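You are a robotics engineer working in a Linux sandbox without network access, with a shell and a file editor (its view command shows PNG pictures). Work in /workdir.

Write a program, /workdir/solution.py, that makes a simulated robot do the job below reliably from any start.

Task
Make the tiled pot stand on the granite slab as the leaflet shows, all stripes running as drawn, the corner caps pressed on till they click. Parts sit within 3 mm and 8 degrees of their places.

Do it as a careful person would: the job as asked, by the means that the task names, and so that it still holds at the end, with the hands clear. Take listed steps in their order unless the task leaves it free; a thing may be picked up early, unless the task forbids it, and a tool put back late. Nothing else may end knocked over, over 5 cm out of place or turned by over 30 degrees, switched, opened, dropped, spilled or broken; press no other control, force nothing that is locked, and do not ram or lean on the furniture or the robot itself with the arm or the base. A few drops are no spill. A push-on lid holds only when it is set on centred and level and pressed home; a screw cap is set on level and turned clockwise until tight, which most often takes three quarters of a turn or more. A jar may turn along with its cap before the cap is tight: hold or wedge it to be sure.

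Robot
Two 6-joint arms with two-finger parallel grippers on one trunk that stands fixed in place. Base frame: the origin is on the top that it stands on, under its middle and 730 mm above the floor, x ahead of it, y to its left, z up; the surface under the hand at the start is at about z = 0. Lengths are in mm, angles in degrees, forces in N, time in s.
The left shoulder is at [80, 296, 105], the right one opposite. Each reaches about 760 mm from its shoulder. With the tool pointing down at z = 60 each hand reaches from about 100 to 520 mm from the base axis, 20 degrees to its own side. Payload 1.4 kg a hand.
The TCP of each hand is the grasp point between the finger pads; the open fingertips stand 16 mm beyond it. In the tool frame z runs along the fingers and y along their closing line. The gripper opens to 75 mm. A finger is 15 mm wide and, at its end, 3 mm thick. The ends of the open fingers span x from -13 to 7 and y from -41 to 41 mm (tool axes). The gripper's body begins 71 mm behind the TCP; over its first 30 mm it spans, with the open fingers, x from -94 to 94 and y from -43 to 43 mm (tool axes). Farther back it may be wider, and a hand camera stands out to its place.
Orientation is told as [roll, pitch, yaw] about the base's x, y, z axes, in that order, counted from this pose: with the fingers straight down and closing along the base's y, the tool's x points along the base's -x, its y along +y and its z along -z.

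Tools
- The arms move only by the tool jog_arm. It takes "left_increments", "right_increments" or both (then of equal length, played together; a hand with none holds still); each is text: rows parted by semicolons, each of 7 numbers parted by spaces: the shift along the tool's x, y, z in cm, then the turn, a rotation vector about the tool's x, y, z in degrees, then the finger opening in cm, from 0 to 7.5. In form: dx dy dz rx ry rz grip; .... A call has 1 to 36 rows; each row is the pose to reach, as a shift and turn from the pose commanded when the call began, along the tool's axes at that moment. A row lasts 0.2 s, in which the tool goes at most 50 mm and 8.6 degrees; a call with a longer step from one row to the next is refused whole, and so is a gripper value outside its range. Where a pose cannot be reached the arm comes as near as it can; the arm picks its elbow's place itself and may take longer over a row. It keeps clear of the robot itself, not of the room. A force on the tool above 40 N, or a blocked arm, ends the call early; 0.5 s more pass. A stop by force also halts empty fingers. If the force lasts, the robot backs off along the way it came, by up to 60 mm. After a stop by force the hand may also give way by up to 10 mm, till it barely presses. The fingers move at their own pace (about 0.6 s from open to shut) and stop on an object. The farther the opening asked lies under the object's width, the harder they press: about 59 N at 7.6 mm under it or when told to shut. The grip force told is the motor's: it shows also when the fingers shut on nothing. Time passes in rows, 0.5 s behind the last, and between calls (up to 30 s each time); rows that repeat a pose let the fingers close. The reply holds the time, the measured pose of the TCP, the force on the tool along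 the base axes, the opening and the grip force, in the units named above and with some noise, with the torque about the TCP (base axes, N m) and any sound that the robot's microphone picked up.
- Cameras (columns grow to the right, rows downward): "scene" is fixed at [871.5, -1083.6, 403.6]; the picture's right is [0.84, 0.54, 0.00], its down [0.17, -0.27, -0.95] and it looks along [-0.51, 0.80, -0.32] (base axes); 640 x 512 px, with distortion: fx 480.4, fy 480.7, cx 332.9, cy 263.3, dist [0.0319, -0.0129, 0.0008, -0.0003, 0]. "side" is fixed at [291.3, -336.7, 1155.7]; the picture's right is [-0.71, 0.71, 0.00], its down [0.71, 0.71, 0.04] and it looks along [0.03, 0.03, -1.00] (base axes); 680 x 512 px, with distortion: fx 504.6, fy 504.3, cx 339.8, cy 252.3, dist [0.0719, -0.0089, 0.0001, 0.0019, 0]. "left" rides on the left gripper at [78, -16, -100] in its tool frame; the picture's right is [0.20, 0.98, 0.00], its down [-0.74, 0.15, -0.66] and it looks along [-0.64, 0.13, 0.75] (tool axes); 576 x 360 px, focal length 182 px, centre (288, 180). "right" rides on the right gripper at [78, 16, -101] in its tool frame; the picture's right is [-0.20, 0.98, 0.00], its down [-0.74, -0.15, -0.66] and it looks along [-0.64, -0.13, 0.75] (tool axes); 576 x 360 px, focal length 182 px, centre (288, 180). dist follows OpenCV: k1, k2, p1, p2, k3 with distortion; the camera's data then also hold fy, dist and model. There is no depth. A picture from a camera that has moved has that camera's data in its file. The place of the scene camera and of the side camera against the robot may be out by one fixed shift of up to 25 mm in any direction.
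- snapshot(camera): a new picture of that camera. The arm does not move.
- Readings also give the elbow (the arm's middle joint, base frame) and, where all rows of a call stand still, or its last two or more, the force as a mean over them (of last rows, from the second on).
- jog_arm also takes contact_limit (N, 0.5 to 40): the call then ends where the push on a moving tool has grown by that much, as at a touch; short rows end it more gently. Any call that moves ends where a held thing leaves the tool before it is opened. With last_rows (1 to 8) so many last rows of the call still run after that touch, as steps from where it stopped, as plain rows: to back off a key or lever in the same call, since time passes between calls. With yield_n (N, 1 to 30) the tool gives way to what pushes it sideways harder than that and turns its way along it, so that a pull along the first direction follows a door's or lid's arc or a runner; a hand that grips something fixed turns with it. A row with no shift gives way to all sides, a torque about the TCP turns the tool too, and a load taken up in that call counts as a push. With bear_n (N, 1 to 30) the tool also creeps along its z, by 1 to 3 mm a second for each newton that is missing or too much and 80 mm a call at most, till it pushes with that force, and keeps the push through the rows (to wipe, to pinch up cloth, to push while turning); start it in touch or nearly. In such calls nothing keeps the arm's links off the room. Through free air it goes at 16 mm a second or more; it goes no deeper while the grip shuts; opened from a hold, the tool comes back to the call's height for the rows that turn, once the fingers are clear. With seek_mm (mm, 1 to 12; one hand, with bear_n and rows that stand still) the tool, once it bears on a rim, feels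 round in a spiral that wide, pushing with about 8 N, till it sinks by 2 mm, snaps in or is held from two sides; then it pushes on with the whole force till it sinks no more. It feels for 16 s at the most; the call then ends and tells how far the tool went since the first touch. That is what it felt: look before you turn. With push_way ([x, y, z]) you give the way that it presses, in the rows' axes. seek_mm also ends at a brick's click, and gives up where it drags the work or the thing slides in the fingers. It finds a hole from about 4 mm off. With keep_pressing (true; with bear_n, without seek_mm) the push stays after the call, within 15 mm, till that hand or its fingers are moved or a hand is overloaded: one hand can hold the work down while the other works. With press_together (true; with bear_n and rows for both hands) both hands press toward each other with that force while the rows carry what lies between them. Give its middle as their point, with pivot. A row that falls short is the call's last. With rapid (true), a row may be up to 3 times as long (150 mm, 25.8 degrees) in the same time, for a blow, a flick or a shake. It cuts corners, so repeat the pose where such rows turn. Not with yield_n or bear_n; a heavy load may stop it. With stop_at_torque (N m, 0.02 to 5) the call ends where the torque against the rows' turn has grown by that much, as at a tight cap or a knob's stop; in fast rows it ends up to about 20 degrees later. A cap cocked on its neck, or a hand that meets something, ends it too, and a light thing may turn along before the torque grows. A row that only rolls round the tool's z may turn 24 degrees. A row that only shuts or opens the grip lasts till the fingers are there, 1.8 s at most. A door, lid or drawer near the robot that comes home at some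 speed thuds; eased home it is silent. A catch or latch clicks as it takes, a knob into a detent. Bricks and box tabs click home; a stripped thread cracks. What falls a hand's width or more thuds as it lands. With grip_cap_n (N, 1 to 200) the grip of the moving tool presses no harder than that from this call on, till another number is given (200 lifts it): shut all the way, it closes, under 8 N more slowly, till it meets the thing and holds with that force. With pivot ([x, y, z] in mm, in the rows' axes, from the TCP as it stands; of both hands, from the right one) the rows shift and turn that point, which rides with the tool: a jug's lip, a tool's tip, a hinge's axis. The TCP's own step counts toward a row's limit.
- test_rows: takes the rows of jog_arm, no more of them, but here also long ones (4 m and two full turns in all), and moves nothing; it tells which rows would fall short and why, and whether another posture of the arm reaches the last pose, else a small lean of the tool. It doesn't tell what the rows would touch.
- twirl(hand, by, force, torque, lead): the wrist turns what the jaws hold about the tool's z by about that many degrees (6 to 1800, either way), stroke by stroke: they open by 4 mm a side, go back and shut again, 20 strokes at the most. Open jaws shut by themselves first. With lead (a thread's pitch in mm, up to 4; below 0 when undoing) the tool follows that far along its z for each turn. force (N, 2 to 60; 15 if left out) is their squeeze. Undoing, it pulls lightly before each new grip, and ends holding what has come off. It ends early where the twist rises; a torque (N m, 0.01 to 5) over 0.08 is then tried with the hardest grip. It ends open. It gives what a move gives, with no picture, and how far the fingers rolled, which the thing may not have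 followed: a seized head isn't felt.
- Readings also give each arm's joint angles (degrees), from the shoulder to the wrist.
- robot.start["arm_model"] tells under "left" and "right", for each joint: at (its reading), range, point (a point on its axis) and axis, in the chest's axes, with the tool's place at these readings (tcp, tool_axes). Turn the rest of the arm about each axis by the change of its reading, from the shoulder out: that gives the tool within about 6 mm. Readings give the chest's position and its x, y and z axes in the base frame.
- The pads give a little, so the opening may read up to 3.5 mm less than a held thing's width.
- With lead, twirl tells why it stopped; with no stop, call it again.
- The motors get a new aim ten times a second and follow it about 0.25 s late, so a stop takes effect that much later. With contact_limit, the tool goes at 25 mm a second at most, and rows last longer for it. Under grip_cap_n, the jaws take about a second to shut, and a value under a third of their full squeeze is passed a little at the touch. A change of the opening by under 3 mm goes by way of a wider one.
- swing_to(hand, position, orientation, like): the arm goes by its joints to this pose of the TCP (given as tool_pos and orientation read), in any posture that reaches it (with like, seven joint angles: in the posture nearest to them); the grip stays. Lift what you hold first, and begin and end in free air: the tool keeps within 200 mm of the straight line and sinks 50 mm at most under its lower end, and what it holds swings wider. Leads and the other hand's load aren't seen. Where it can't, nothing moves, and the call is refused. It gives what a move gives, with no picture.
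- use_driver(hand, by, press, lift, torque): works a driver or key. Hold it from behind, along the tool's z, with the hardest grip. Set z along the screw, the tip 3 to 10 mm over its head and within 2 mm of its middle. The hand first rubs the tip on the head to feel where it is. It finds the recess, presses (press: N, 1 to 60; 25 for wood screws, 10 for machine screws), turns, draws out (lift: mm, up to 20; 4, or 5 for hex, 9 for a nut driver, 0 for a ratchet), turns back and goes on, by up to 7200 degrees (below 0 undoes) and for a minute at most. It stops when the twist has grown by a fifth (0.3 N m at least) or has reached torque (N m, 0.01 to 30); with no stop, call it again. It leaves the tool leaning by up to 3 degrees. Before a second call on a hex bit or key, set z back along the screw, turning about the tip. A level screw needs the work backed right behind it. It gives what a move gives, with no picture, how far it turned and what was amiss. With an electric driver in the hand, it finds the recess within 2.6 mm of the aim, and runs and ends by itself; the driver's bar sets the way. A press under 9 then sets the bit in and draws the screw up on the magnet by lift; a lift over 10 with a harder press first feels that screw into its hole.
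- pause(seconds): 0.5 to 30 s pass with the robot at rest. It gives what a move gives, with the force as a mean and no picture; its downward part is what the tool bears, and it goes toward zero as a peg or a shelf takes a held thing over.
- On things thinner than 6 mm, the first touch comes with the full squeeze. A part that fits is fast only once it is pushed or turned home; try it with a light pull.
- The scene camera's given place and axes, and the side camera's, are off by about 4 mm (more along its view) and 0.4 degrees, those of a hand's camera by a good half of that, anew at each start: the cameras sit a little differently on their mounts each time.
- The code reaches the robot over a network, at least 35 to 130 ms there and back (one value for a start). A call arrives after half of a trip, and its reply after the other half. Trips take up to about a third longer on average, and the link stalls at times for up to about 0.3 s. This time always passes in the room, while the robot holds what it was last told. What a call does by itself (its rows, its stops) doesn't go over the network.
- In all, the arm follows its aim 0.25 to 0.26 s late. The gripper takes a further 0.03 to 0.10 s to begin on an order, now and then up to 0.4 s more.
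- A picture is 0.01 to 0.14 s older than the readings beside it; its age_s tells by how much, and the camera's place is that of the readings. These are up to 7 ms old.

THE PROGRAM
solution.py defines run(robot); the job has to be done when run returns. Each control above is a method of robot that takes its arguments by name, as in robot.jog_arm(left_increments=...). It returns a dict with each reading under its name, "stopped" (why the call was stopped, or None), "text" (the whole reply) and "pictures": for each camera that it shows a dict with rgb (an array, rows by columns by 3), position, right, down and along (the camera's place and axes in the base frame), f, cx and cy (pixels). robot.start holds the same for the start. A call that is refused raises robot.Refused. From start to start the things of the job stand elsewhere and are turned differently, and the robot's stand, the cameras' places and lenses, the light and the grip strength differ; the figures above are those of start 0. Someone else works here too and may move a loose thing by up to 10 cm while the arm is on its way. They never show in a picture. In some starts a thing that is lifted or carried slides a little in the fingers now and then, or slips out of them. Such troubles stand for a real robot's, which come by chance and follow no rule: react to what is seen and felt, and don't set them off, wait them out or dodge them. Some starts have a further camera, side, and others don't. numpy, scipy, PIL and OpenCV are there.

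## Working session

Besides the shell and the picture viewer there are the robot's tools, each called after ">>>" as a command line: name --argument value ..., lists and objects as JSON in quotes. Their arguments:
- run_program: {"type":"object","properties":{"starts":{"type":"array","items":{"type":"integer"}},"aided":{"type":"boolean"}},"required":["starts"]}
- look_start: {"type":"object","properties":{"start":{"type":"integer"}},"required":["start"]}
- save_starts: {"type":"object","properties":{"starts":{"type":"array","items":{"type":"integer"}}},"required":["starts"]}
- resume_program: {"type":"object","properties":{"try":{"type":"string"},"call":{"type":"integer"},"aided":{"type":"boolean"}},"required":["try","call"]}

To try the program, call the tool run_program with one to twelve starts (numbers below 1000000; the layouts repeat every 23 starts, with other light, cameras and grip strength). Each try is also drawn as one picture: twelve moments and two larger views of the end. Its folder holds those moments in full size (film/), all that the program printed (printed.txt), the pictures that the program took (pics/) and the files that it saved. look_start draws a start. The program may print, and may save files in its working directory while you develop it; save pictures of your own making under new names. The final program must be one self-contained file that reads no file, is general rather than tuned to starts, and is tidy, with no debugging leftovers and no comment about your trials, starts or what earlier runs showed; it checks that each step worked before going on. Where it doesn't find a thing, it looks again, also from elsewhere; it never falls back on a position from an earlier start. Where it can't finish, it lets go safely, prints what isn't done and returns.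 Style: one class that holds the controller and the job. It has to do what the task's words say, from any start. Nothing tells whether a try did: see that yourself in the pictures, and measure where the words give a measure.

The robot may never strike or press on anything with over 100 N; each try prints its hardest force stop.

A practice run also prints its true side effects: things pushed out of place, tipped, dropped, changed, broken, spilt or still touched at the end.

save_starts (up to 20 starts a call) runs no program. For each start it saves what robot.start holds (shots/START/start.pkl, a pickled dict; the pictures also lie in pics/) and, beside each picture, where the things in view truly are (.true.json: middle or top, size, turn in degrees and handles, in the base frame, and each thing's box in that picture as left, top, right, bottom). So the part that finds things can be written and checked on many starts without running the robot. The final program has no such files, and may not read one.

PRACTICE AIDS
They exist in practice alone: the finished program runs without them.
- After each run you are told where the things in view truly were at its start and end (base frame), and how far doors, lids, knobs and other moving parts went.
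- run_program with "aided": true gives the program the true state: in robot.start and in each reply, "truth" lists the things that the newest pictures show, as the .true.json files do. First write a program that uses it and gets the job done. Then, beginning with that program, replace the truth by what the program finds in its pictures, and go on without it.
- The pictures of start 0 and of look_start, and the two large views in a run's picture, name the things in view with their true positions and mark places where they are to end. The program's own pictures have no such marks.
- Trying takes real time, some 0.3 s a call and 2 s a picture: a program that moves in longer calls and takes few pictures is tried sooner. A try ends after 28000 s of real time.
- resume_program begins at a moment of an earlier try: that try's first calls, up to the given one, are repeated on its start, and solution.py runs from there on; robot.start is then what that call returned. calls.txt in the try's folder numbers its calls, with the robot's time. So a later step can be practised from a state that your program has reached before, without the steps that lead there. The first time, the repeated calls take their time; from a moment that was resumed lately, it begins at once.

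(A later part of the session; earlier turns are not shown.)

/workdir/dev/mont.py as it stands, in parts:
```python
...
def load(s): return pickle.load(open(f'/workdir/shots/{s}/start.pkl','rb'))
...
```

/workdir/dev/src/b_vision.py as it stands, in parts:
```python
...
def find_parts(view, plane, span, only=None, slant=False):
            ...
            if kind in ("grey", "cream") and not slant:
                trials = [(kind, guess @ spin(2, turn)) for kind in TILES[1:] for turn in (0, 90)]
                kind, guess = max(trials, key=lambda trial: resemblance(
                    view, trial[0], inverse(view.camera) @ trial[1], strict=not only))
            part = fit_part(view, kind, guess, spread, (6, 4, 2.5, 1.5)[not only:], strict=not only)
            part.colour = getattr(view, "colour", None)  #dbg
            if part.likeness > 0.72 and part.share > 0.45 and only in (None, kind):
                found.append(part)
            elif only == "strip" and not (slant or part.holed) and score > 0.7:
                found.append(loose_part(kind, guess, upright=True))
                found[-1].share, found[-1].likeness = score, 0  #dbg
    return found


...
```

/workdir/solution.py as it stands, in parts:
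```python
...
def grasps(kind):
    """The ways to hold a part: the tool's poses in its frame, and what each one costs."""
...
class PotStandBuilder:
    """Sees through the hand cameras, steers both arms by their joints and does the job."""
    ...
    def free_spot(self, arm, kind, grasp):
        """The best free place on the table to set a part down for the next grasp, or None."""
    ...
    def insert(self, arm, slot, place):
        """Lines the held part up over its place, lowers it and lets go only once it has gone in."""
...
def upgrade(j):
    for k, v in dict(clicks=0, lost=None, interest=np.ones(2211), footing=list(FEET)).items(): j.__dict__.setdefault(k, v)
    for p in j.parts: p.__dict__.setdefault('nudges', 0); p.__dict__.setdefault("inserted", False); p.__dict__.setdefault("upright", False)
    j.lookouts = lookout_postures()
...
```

```bash
cd /workdir/dev; cat src/g_work.py
```

```text
    # ------------------------------------------------------------------------ measuring
    def sight_part(self, view, part, slack):
        """Measures a known part anew in a close view; tells whether it still lies about there."""
        kind, raised = part.kind, self.is_raised(part)
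        spread = (slack, slack, *((3, 3, 3) if raised else (2, 0.4, 0.4)), 0.01 if kind == "cap" else slack)
        guess = part.pose if raised else levelled(part.pose, 0)
        found = fit_part(view, kind, guess, spread, (slack + 2, 4, 2.5, 1.5))
        debug("part", part.kind, to_vector(inverse(part.pose) @ found.pose), "z", float(found.pose[2, 3]), float(found.share), float(found.likeness))  #dbg
        double = raised and any(part is known for known in self.parts) and self.is_placed(view, found)
        if found.share < 0.45 or found.likeness < (0.5 if found.share > 0.8 else 0.7) or double:
            found = None if raised else self.find_near(view, part)
        if found is None:
            self.drop(part)
            self.doubt(part.pose)
            self.note_parts(view, 300, kind if raised else None)
            return False
        moved = length((found.pose - part.pose)[:2, 3])
        found.pose = max(found.pose @ symmetries(kind), key=lambda pose: pose[:3, 0] @ guess[:3, 0])
        part.pose, part.sharpness, part.upright = found.pose, found.sharpness, found.upright
        return moved < 25

    def find_near(self, view, part):
        """The part as a view shows it on the table some way from its known place, or None."""
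        others = [known for known in self.parts if known is not part]
        found = find_parts(view, levelled(part.pose, 0), 100 + int(1.2 * HALF[part.kind][0]), part.kind)
        found = [one for one in found if self.is_off_slab(view, one)
                 and leaflet_distance(one.pose[None, :3, 3], self.leaflet)[0] > 0
                 and not any(overlap(one, known) for known in others)]
        debug("near", [(one.pose[:2, 3], one.upright, float(one.share)) for one in found])  #dbg
        return min(found, key=lambda one: length((one.pose - part.pose)[:2, 3]), default=None)

    def sight_held(self, view):
        """How the part lies in the tool's frame; it may have slid or swung between the pads."""
        held = view.arm.held
        tight = (2.5, 0.5, 0.7, 0.3, 0.4, 0.5) if held.kind == "strip" else (2.5, 1, 1, 0.4, 1, 0.8)
        firm, free = (fit_part(view, held.kind, view.tool @ held.pose, spread, reaches,
                               pivot=inverse(held.pose) @ shift(z=TIP - 3))
                      for spread, reaches in ((tight, (5, 3, 2, 1.5)),
                                              ((6, 1, 3, 0.6, 7, 0.8), (10, 7, 4, 2.5, 1.5))))
        debug("held", to_vector(inverse(view.tool) @ firm.pose @ inverse(held.pose)), float(firm.share), to_vector(inverse(view.tool) @ free.pose @ inverse(held.pose)), float(free.share), float(firm.likeness))  #dbg
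        poor, gain = {"cap": (0.45, 0.35), "strip": (0.6, 0.25)}.get(held.kind, (1, 0.12))
        if firm.share < poor and free.share > firm.share + gain:
            held.pose = inverse(view.tool) @ free.pose
            return held.pose
        return inverse(view.tool) @ firm.pose

    def sight_slab(self, view, guess, slack):
        """The slab's pose as this view has it, wherever it may have been moved; or None."""
        fit = fit_slab(view, guess, self.placed, (slack, slack, 1 + slack / 3, 0.4, 0.4, slack / 3),
                       (slack + 1, 3, 2, 1.5))
        debug("slab", to_vector(inverse(guess) @ view.camera @ fit.pose), fit.count, float(fit.share), getattr(fit, "groups", 0))  #dbg
        if not fit.sound:
            other = find_slab(view, self.placed, heading(guess) + np.arange(-36, 37, 6), 60)
            debug("slab sought", other and (to_vector(inverse(guess) @ view.camera @ other.pose), other.count, other.share, other.groups))  #dbg
            if other is not None and other.count >= fit.count:
                fit = other
            elif fit.share < 0.7 or fit.count < 50:
                return None
        self.slab = levelled(view.camera @ fit.pose, 0)
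        return view.camera @ fit.pose

    def overlook_slab(self, arm, tries=5):
        """Yields views from above the slab, each from elsewhere, with the slab's pose in them."""
        points = carry(self.slab, np.array([(x, y, SLAB_TOP) for x in (-100, 0, 100)
                                            for y in (-100, 0, 100)]))
        sharp = sharpness(arm, self.lookouts, points)
        worth = (sharp > 0).mean(axis=1) ** 2 * np.minimum(sharp, 0.8).mean(axis=1)
        for _ in range(tries):
            view = self.visit(arm, worth)
            if view is None:
                return
            worth *= np.minimum(length((self.lookouts - view.q) / (40, 35, 40, 25, 20, 70)) / 1.5, 1)
            slab = self.sight_slab(view, self.slab, 6)
            if slab is not None:
                yield view, slab

    # ------------------------------------------------------------------------ fetching
    def approach(self, arm, part, hold):
        """Brings the tool above its hold on a part and looks; tells whether the part is there."""
        hover = [joints_for(arm, shift(z=z) @ part.pose @ hold) for z in (44, 34)]
        there = (self.travel(arm, next((q for q in hover if joint_room(q) > 1), hover[-1]))
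                 and self.sight_part(self.look(arm), part, 6))
        if not there:
            self.failed_picks.append((arm, part.pose @ hold))
        return there

    def pick(self, arm, part, grasp):
        """Takes a loose part up, once the fingers are seen to stand right beside it."""
        self.take_over(arm)
        size, q = width(part.kind), joints_for(arm, part.pose @ grasp)
        self.rise(arm, CARRY_HEIGHT - 6, 8)
        arm.grip = next((size + extra for extra in (20, 13)
                         if self.elbow_room(arm, q, size + extra, part) > 5), size + 7)
        if not self.approach(arm, part, grasp) or part.upright:
            return
        trim = np.zeros(3)
        for leeway in (1, 1.2, 1.5, 2, 0):
            if not leeway or not self.descend(arm, shift(*trim) @ part.pose @ grasp, 16):
                self.failed_picks.append((arm, part.pose @ grasp))
                return
            view = self.look(arm)
            if not self.sight_part(view, part, 3) or part.upright:
                return
            miss = ((view.tool - part.pose @ grasp) @ (0, 0, TIP, 1))[:3]
            debug("pick miss", miss, arm.force)  #dbg
            if length(miss[:2]) < 3 * leeway and abs(miss[2] + 0.5) < 1.3 * leeway:
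                break
            trim = np.clip(trim - 0.4 * (miss + (0, 0, 0.5)), -3, 3)
        self.set_grip(arm, size - 8)
        debug("closed", arm.opening)  #dbg
        if not -3.5 < arm.opening - size < 1.5:
            self.failed_picks.append((arm, part.pose @ grasp))
            self.set_grip(arm, size + 10)
            return
        self.drop(part)
        self.footing.append(part.pose[:2, 3])
        off = to_vector(inverse(tool_pose(arm, arm.q)) @ part.pose @ grasp)
        off[1::2] = 0                                  # the pads centre and square the part
        tries = 2 if not self.is_raised(part) else 0 if part.kind == "cap" else 1
        arm.held = Record(kind=part.kind, pose=from_vector(off) @ inverse(grasp), tries=tries)
        self.rise(arm)

    def press(self, arm, part, poke, push, move=(0, 0, 0)):
        """Sets the shut fingertips on a part, bears down and slides them by move."""
        self.take_over(arm)
        self.rise(arm, CARRY_HEIGHT - 6, 8)
        arm.grip = 0.0
        before = part.pose
        if not self.approach(arm, part, poke) or length((part.pose - before)[:2, 3]) > 15:
            return False
        tool = levelled(part.pose, part.pose[2, 3]) @ poke
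        if self.descend(arm, tool, 14, push) and np.any(move):
            self.play(arm, self.line(arm, shift(z=-push) @ tool, move, 3 + length(move) / 25))
        debug("pressed", arm.force, (inverse(tool) @ tool_pose(arm, arm.q))[:3, 3], (tool_pose(arm, arm.q) - tool)[:3, 3], move)  #dbg
        self.rise(arm)
        return True

    def shove(self, arm, part, poke, move):
        """Pushes a part over the table with the shut fingertips and looks where it has gone."""
        debug("shove", part.kind, arm.name, part.pose[:2, 3], move, float(180 - lean(poke)), (poke @ shift(z=TIP))[:3, 3])  #dbg
        tool = part.pose @ poke
        if self.press(arm, part, poke, 3, move):
            self.failed_picks.append((arm, tool))
            part.pose = shift(*move * (1 - RUN_UP / length(move))) @ part.pose
            self.rise(arm, 80)
            self.sight_part(self.look(arm), part, 6)

    def prod(self, part, push, move=(0, 0, 0)):
        """Presses a part on the slab with whichever arm is best placed."""
        costs = [self.poke_costs(arm, part, move=move) + 3 * (arm is not self.active) for arm in self.arms]
        which, index = np.unravel_index(np.argmin(costs), np.shape(costs))
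        return np.isfinite(np.min(costs)) and self.press(self.arms[which], part, pokes()[0][index],
                                                         push, move)

    def fetch(self, kind):
        """One step toward having a part of this kind in a hand."""
        choice = self.choose_pick(kind)
        if choice is not None:
            return self.pick(*choice)
        choice = self.choose_shove(kind)
        return self.search(kind) if choice is None else self.shove(*choice)

    # ------------------------------------------------------------------------ placing
    def release(self, arm, pose, inserted=False):
        """Lets go of a part that stands at this pose.

        Fingers that opened deep in a joint would lever the neighbours out, so they first
        draw the part up a little.
        """
        kind, tool, arm.held = arm.held.kind, tool_pose(arm, arm.q), None
        tips = carry(tool, finger_skin(width(kind) + 8))
        if any(box_distance(tips, part.pose, half_size(part.kind)).min() < 1 for part in self.on_slab()):
            for posture in self.line(arm, tool, (0, 0, 9), 1.5):
                if (tool_pose(arm, arm.q) - tool)[2, 3] < 2.7:
                    self.play(arm, posture[None])
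            debug("drawn", (tool_pose(arm, arm.q) - tool)[:3, 3], arm.opening)  #dbg
            self.set_grip(arm, arm.opening + 3.3)
        else:
            self.set_grip(arm, width(kind) + 8, ease=True)
        debug("opened", arm.opening, (tool_pose(arm, arm.q) - tool)[:3, 3])  #dbg
        self.rise(arm)
        self.parts.append(loose_part(kind, pose, inserted=inserted))

    def has_entered(self, view, kind, seen, goal, misses):
        """Whether the held part, seen at this pose, has gone down over its pins or between its ribs."""
        off = to_vector(inverse(goal) @ seen)
        aside, height = length(off[:2]), off[2]
        if kind == "cap":                 # too small for its distance to be told by its size
            aside = min(aside, length((along_ray(view, seen, goal[2, 3] + 1) - goal)[:2, 3]))
            return self.clicks > self.count("cap") or height < 4.6 and aside < 2.8
        if kind == "strip":               # a fingertip may meet the rib before the strip is down
            perched = height + DOWEL * abs(np.radians(off[4])) < 6.3 and aside < 2.3
        else:
            perched = misses > 0 and height < 7 and aside < 1.5
        return perched or height < 4.6 and aside < 2.8

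    def insert(self, arm, slot, place):
        """Lines the held part up over its place, lowers it and lets go only once it has gone in."""
        kind = slot.kind
        barrier = RIDGE if kind in TILES else PIN_TOP - SLAB_TOP
        slab, slot.failures = self.slab, slot.failures + 1
        hover = shift(z=CARRY_HEIGHT - SLAB_TOP) @ slab @ place @ inverse(arm.held.pose)
        if not self.travel(arm, joints_for(arm, hover)):
            return
        stage, bias, misses, blocked = "carried", np.eye(4), 0, 0
        for _ in range(10):
            if arm.held is None:
                return
            view = self.look(arm)
            seen = view.tool @ bias @ self.sight_held(view)
            slab = self.sight_slab(view, slab, 6 if stage == "carried" else 2)
            if slab is None:
                next(self.overlook_slab(arm), None)
                return
            goal = slab @ place
            *aside, height = (inverse(goal) @ seen)[:3, 3]
            debug("MISS", slot.kind, ("carried", "lined up", "pressed").index(stage), to_vector(inverse(goal) @ seen), arm.force)  #dbg
            if stage == "pressed":
                if self.has_entered(view, kind, seen, goal, misses):
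                    return self.release(arm, self.slab @ place, inserted=True)
                misses, blocked = misses + 1, blocked + (height > barrier + 5.5)
                if kind == "cap" and 4.6 <= height < 11:
                    true = along_ray(view, seen, goal[2, 3] + barrier)     # it rests on the stud
                    if length((true - seen)[:3, 3]) < 4:
                        bias, seen = inverse(view.tool) @ true @ inverse(seen) @ view.tool @ bias, true
            if length(aside) > 20 or blocked > 1 or misses > 3:
                return
            tool = goal @ inverse(seen) @ view.tool
            if stage == "pressed" and kind == "cap" and misses == 2 and 4.6 <= height < 11:
                down = -inverse(tool)[:3, 2]
                self.play(arm, np.array([arm.q] * 3), bear_n=6, seek_mm=3, push_way=down.tolist())
            elif stage == "lined up" and length(aside) < 4:
                self.descend(arm, tool, barrier + 10, push=4)
                stage = "pressed"
            else:
                self.descend(arm, shift(z=barrier + 4) @ tool, 9)
                stage = "lined up"

    def set_down(self, arm):
        """Puts the held part where it can be taken up with a better grasp."""
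        kind = arm.held.kind
        spot, _ = self.free_spot(arm, kind, inverse(arm.held.pose))
        if spot is None:
            raise RuntimeError(f"there is no room to set the {NAMES[kind]} down")
        debug("spot", spot[:2, 3])  #dbg
        tool = spot @ inverse(arm.held.pose)
        hover = joints_for(arm, shift(z=34) @ tool)
        if not self.travel(arm, hover) or arm.held is None:
            self.seen[length(self.ground - spot[:3, 3]) < 45] = 0
            return
        view = self.look(arm)
        self.note_parts(view, 250)
        if self.table_room(kind, spot[None])[0] > 5:
            self.descend(arm, spot @ inverse(self.sight_held(view)), 16, push=5)
            if arm.held is not None:
                self.release(arm, levelled(tool_pose(arm, arm.q) @ arm.held.pose, 0))

    def deliver(self, arm):
        """Takes the held part to the slab, or to the table if this grasp is no good there."""
        costs, places = self.slot_costs(arm, arm.held.kind, inverse(arm.held.pose)[None])
        if np.isfinite(costs[0]) and arm.held.tries:
            arm.held.tries -= 1
            self.insert(arm, *places[0])
        else:
            self.set_down(arm)

    # ------------------------------------------------------------------------ checking
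    def judge(self, view, slab, kind, place, inserted=False):
        """The part that a view shows near a place, and whether it is seated there.

        A cap or strip that rests on its pins fits the picture only well beside its place.  A strip
        that was seen going down over its pins need only be there still.
        """
        goal = slab @ place
        others = [part for part in self.on_slab() if length((part.pose - goal)[:2, 3]) > 10]
        free = (2, 2, 2.5, 3, 3, 0.01 if kind == "cap" else 2)
        home = {"cap": (2, 2, 0.7, 0.5, 0.5, 0.01), "strip": (1.5, 1.5, 0.5, 0.3, 0.3, 0.5)}
        found = fit_part(view, kind, goal, home.get(kind, free), (6, 4, 2.5, 1.5)[kind != "cap":], others)
        off = to_vector(inverse(goal) @ found.pose)
        if kind == "cap":
            found.seated = found.share > 0.78 and found.likeness > 0.6 and length(off[:2]) < 2
        elif kind == "strip":
            found.seated = (inserted and redness(view, goal) > 0.03
                            or found.share > 0.7 and found.likeness > 0.4 and length(off[:2]) < 2.5)
        else:
            found.seated = (found.share > 0.5 and found.likeness > 0.6
                            and length(off[:2]) < 1.8 and off[2] < 2 and length(off[3:]) < 3)
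        debug("JUDGE", kind, off, float(found.share), float(found.likeness), found.seated)  #dbg
        if not found.seated:
            found = fit_part(view, kind, goal, free, (6, 4, 2.5, 1.5), others)
            found.seated = False
            debug("judge free", kind, to_vector(inverse(goal) @ found.pose), float(found.share), float(found.likeness))  #dbg
        found.seen = found.seated or found.share > 0.5 and found.likeness > 0.6
        return found

    def at_slot(self, kind):
        """A (loose part, free slot, place) where such a part lies nearly right, or None."""
        for part, slot in itertools.product(self.loose(kind), self.slots):
            for place in slot.pose @ symmetries(kind) if slot.kind == kind else ():
                off = to_vector(inverse(self.slab @ place) @ part.pose)
                if length(off[:2]) < 7 and abs(off[5]) < 11 and part.nudges < 4:
                    return part, slot, place
        return None

    def views_of(self, pose):
        """Yields views of a place on the slab with the slab's pose in them, the nearest first."""
        if length((tool_pose(self.active, self.active.q) - pose)[:2, 3]) < 60:
            view = self.look(self.active)
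            slab = self.sight_slab(view, self.slab, 3)
            if slab is not None:
                yield view, slab
        yield from self.overlook_slab(self.take_over(self.nearest_arm()), 3)

    def fill(self, slot, place):
        """Takes a slot as done."""
        self.slots = [other for other in self.slots if other is not slot]
        self.placed.append(Record(kind=slot.kind, slot=slot, pose=place))
        seated = self.on_slab()[-1]
        self.parts = [part for part in self.parts
                      if part.kind != slot.kind or length((part.pose - seated.pose)[:2, 3]) > 9]

    def seat(self, part, slot, place):
        """Checks a part that lies at its place, and rubs a tile home that rides on a rib."""
        part.nudges += 1
        astray = None
        for view, slab in self.views_of(part.pose):
            found = self.judge(view, slab, part.kind, place, part.inserted)
            if found.seated or part.kind == "cap" and self.clicks > self.count("cap") and found.seen:
                self.drop(part)
                return self.fill(slot, place)
            if found.seen and part.kind in TILES:
                part.pose = found.pose
                way = found.pose[:2, 2] * 20 + (slab @ place - found.pose)[:2, 3]
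                return self.prod(part, 6, np.r_[(9 + 2 * part.nudges) * way / length(way), 0])
            astray = found if found.seen else astray
        if astray is None:
            self.drop(part)
            self.lost = part.pose
        else:
            part.pose, part.nudges = astray.pose, 4

    def count(self, kind):
        return sum(part.kind == kind for part in self.placed)

    def nearest_arm(self):
        return min(self.arms, key=lambda arm: length((arm.base - self.slab)[:2, 3]))

    def click_caps(self):
        """Presses the placed caps, the latest first, till as many clicks are heard as there are caps."""
        caps = [part for part in self.on_slab() if part.kind == "cap"]
        for push, cap in itertools.product((16, 30), caps[::-1]):
            if self.clicks < len(caps):
                self.prod(cap, push)

    def recover(self, kind):
        """Looks for a part that has left the fingers."""
        def nearby():
            return sum(length((part.pose - place)[:2, 3]) < 150 for part in self.loose(kind))

        place, self.lost = levelled(self.lost, 0), None
        known, by_slab = nearby(), self.slab_gap(place[None, :3, 3])[0] < 100
        self.doubt(place)
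        self.rise(self.active, 70)
        self.set_grip(self.active, OPEN)
        self.note_parts(self.look(self.active), 300, kind if by_slab else None)
        if by_slab and nearby() <= known:
            self.search_slab(kind)

    def inspect(self):
        """Looks the work over from several sides and reopens the places that are not right."""
        suspects = [part for part in self.placed if part.kind != "cap" or self.clicks < 4]
        for view, slab in self.overlook_slab(self.take_over(self.nearest_arm()), 4):
            suspects = [part for part in suspects
                        if not self.judge(view, slab, part.kind, part.pose, inserted=True).seated]
            if not suspects:
                return
        for part in suspects:
            debug("SUSPECT", part.kind, part.pose[:2, 3])  #dbg
            self.placed = [other for other in self.placed if other is not part]
            self.slots.append(part.slot)
            self.parts.append(loose_part(part.kind, self.slab @ part.pose))

    # ------------------------------------------------------------------------ the whole job
    def step(self, kind):
        """Does the next thing toward filling a place of this kind."""
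        keep(self, _DBG.n)  #dbg
        nearly = self.at_slot(kind)
        if self.active.held is not None:
            self.deliver(self.active)
        elif self.lost is not None:
            self.recover(kind)
        elif nearly is not None:
            caps = self.count("cap")
            self.seat(*nearly)
            if self.count("cap") > caps:
                self.click_caps()
        else:
            self.fetch(kind)

    def assemble(self):
        """Fills the places in the leaflet's order; stops at a step that cannot be finished."""
        for kind in STEPS:
            patience = 0
            while any(slot.kind == kind for slot in self.slots):
                left = len(self.slots)
                self.step(kind)
                patience = 0 if len(self.slots) < left else patience + 1
                if patience > PATIENCE:
                    raise RuntimeError(f"one {NAMES[kind]} could not be found or put in its place")
            self.click_caps()

    def work(self):
        try:
            if self.slab is None:
                self.survey()
            for _ in range(3):
                self.assemble()
                self.inspect()
                if not self.slots:
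                    break
        except RuntimeError as error:
            print("Stopped:", error)
            debug(_tb.format_exc())  #dbg
        self.withdraw()

    def withdraw(self):
        """Puts down what is held, takes the hands away and tells what is not done."""
        for arm in self.arms:
            for _ in range(3):
                if arm.held is not None:
                    with suppress(RuntimeError):
                        self.set_down(arm)
            if self.slab is not None:
                self.park(arm)
        for kind in STEPS:
            missing = sum(slot.kind == kind for slot in self.slots)
            if missing:
                print(f"Not done: {missing} x {NAMES[kind]} not in place")
        if self.clicks < self.count("cap"):
            print("Not done: a corner cap was not heard to click")
```

```bash
cd /workdir/dev; cat off.py | head -60; cat v.sh; sed -i 's/and score > 0.7:/and score > 0.62:/' src/b_vision.py; cat > t74.py <<'E'
import sys,glob,re,pickle,time
sys.path.insert(0,'/workdir')
from off import *
import solution as S
import numpy as np
for s in (69,70,71,72,73,74,76,77,78,80,81,85):
    d=f'/workdir/runs/015_start{s}' 
    fs=sorted(glob.glob(d+'/state_[0-9]*.pk'),key=lambda f:int(re.findall(r'state_(\d+)',f)[0]))
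    if not fs: print(d,'none'); continue
    for f in (fs[0],fs[-1]):
        j=S.PotStandBuilder.__new__(S.PotStandBuilder); j.__dict__.update(pickle.load(open(f,'rb'))); S.upgrade(j)
        out=[]
        for kind in ('strip','grey'):
            for arm in j.arms:
                sp,c=j.free_spot(arm,kind,S.grasps(kind)[0][0])
                out.append(None if sp is None else (sp[:2,3].round().tolist(),round(float(c),1)))
        print(s,f[-12:],out)
E
./build.sh; python3 t74.py
```

```text
# offline helpers: from off import *
import glob,pickle,sys,os,time
exec(''.join(open(f).read() for f in sorted(glob.glob('/workdir/dev/src/*.py')))+open('/workdir/dev/harness.py').read())
from mont import mont,save,truth
def rundir(t): return sorted(glob.glob(f'/workdir/runs/{t}') or glob.glob(f'/workdir/runs/*_start{t}'))[-1]
def readlog(d,decode=True):
    L=[];f=open(d+'/log.pk','rb')
    while True:
        try: n,k,r=pickle.load(f)
        except Exception: break
        if isinstance(r,dict) and decode:
            for p in r['pictures'].values(): p['rgb']=cv2.imdecode(p['rgb'],1)
        L.append((n,k,r))
    return L
class End(BaseException): pass
class Replay:
    class Refused(Exception): pass
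    def __init__(s,d,until=10**9): s.L=readlog(d,False);s.start=s.L[0][2];s.i=0;s.until=until
    def __getattr__(s,n):
        def f(**k):
            s.i+=1;_DBG.n=s.i
            if s.i>=len(s.L) or s.i>s.until: raise End
            m,kk,r=s.L[s.i]
            if m!=n: print('diverged',s.i,m,n);raise End
            if isinstance(r,str): raise s.Refused(r)
            r=dict(r);r['pictures']={c:dict(p,rgb=cv2.imdecode(p['rgb'],1)) for c,p in r['pictures'].items()}
            return r
        return f
def campose(p):
    T=shift(*p['position']);T[:3,:3]=Rotation.from_matrix(np.array([p['right'],p['down'],p['along']]).T).as_matrix();return T
def dots(im,px,c,s=1):
    for u in px.reshape(-1,2):
        x,y=np.round((u+.5)*s-.5).astype(int)
        if 0<=x<im.shape[1] and 0<=y<im.shape[0]: im[y,x]=c
def state(d,name='end'):
    j=PotStandBuilder.__new__(PotStandBuilder);j.__dict__.update(pickle.load(open(f'{d}/state_{name}.pk','rb')));upgrade(j);return j
import re
KN={'brass corner cap':'cap','walnut edge strip':'strip','brown centre tile':'centre','grey striped tile':'grey','cream striped tile':'cream','granite slab':'slab'}
def world_truth(s,j):
    T=truth(s%23);S=[t for t in T if 'slab' in t['name']][0];A=flat(*S['centre'][:2],S['yaw'])
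    A=A@spin(2,90*round((heading(j.slab)-heading(A))/90));M=j.slab@inverse(A)
    return [(KN[t['name']],M@flat(*t['centre'][:2],t['yaw'])) for t in T if t['name'] in KN and 'slab' not in t['name']]
def thaw(j,v):
    v.image=v.image.astype(np.float32);j.situate(v);return v
def pic(L,i): 
    p=list(L[i][2]['pictures'].values())[0]['rgb'];return p if p.ndim==3 else cv2.imdecode(p,1)
def zoom(L,calls,box=(215,110,365,230),s=2.5,cols=3,f='a.png'):
    ims=[]
    for i in calls:
        im=cv2.resize(pic(L,i)[box[1]:box[3],box[0]:box[2]],None,fx=s,fy=s,interpolation=cv2.INTER_CUBIC);cv2.putText(im,str(i),(2,14),0,.5,(0,255,0));ims.append(im)
    save(f,mont(ims,cols))
def views_of(d,calls=None,j=None):
    """re-creates views from a log; yields (i, name, reply or view)"""
    R=Replay(d);j=j or PotStandBuilder(R);j.robot=R;j.read(R.start)
    for i,(n,k,r) in enumerate(R.L):
        if i==0 or isinstance(r,str): continue
        if n=='snapshot':
            if k['camera'] in SIDES and (calls is None or i in calls): R.i=i-1;yield j,i,j.look(j.arms[k['camera']=='right'])
        elif 'clock' in r: j.read(r)
def states(d): return sorted(int(re.findall(r'_(\d+)\.pk',f)[0]) for f in glob.glob(d+'/state_*.pk') if re.findall(r'_(\d+)\.pk',f))
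#!/bin/bash
# v.sh dir from to [pattern to drop]
awk -F'[][]' -v a=$2 -v b=$3 '$2>=a && $2<=b' /workdir/runs/$1/debug.txt | grep -Ev "^\[[0-9]+\] (models|${4:-zzz})" | sed -E 's/\[\([0-9]+, .*//; s/ +/ /g; s/\[ /[/g; s/ \]/]/g' | awk '{k=$1 $2 $3; if(k!=p || $2!="no")print; p=k}' | cut -c1-170
2078 ../solution.py
69 /state_71.pk [([150.0, 90.0], 5.0), ([330.0, -120.0], 4.5), ([180.0, 60.0], 5.0), ([330.0, -150.0], 4.2)]
69 state_299.pk [([150.0, 90.0], 5.3), ([330.0, -120.0], 4.6), ([180.0, 60.0], 5.0), ([330.0, -150.0], 4.2)]
70 /state_66.pk [([180.0, 150.0], 3.9), ([240.0, -150.0], 5.7), ([150.0, 120.0], 4.1), ([150.0, 120.0], 5.1)]Traceback (most recent call last):
  File "/workdir/dev/t74.py", line 15, in <module>
    sp,c=j.free_spot(arm,kind,S.grasps(kind)[0][0])
         ~~~~~~~~~~~^^^^^^^^^^^^^^^^^^^^^^^^^^^^^^^
  File "/workdir/solution.py", line 1494, in free_spot
    ending = own + self.slot_costs(taker, kind, poses)[0]
                   ~~~~~~~~~~~~~~~^^^^^^^^^^^^^^^^^^^^
  File "/workdir/solution.py", line 1479, in slot_costs
    best = costs.argmin(axis=0)
ValueError: attempt to get argmin of an empty sequence
```

```bash
cd /workdir/dev; sed -i "s/for kind in ('strip','grey'):/for kind in sorted({q.kind for q in j.slots}\&{'strip','cream'}):/" t74.py; python3 t74.py
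```

```text
69 /state_71.pk [([180.0, 60.0], 5.0), ([330.0, -150.0], 4.2), ([150.0, 90.0], 5.0), ([330.0, -120.0], 4.5)]
69 state_299.pk [([180.0, 60.0], 5.0), ([330.0, -150.0], 4.2), ([150.0, 90.0], 5.3), ([330.0, -120.0], 4.6)]
70 /state_66.pk [([150.0, 120.0], 4.0), ([150.0, 120.0], 5.0), ([180.0, 150.0], 3.9), ([240.0, -150.0], 5.7)]
70 state_519.pk [([180.0, 150.0], 6.1), ([180.0, -60.0], 6.9)]
71 /state_58.pk [([270.0, 300.0], 4.3), ([240.0, -300.0], 4.0), ([300.0, 300.0], 4.5), ([270.0, -330.0], 5.3)]
71 state_387.pk [([150.0, 120.0], 6.6), ([150.0, -120.0], 6.0)]
72 /state_77.pk [([150.0, 120.0], 5.0), ([210.0, -180.0], 4.2), ([210.0, 120.0], 5.2), ([180.0, -150.0], 4.2)]
72 state_713.pk [([180.0, 60.0], 6.9), ([180.0, -150.0], 6.2)]
73 /state_58.pk [([180.0, 120.0], 4.4), ([240.0, -390.0], 4.0), ([240.0, 300.0], 5.0), ([300.0, -390.0], 4.0)]
73 state_384.pk [([150.0, 120.0], 6.4), ([120.0, -120.0], 7.0)]
74 /state_57.pk [([180.0, 90.0], 4.8), ([240.0, -60.0], 4.7), ([180.0, 120.0], 5.3), ([210.0, 30.0], 5.4)]
74 state_320.pk [([180.0, 90.0], 4.8), ([210.0, -210.0], 4.6), ([180.0, 120.0], 6.1), ([210.0, -210.0], 6.2)]
76 /state_59.pk [([330.0, 150.0], 5.3), ([240.0, -360.0], 4.1), ([120.0, 150.0], 5.3), ([330.0, -210.0], 5.1)]
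76 state_327.pk [([300.0, 330.0], 4.2), ([150.0, -150.0], 5.2), ([360.0, 330.0], 4.6), ([180.0, -180.0], 5.2)]
77 /state_71.pk [([270.0, 330.0], 4.2), ([210.0, -90.0], 6.0), ([270.0, 330.0], 4.3), ([270.0, -90.0], 6.3)]
77 state_439.pk [([180.0, 150.0], 6.2), ([180.0, -60.0], 6.9)]
78 /state_58.pk [([330.0, 210.0], 4.8), ([330.0, -300.0], 5.4), ([270.0, 210.0], 4.8), ([180.0, -150.0], 5.2)]
78 state_253.pk [([330.0, 210.0], 4.8), ([240.0, -240.0], 4.0), ([270.0, 210.0], 4.8), ([330.0, -360.0], 4.4)]
80 /state_63.pk [([150.0, 120.0], 4.0), ([180.0, 90.0], 4.8), ([240.0, 330.0], 3.9), ([180.0, 90.0], 4.7)]
80 state_449.pk [([240.0, 240.0], 4.0), ([180.0, 60.0], 4.7)]
81 /state_56.pk [([330.0, 360.0], 4.2), ([150.0, -120.0], 4.7), ([330.0, 420.0], 4.3), ([180.0, -120.0], 5.2)]
81 state_398.pk [([150.0, 120.0], 6.2), ([180.0, -60.0], 6.5)]
85 /state_63.pk [([150.0, 150.0], 5.5), ([270.0, -420.0], 4.2), ([270.0, 60.0], 5.6), ([240.0, -420.0], 4.2)]
85 state_413.pk [([180.0, 60.0], 6.9), ([180.0, -150.0], 6.2)]
```

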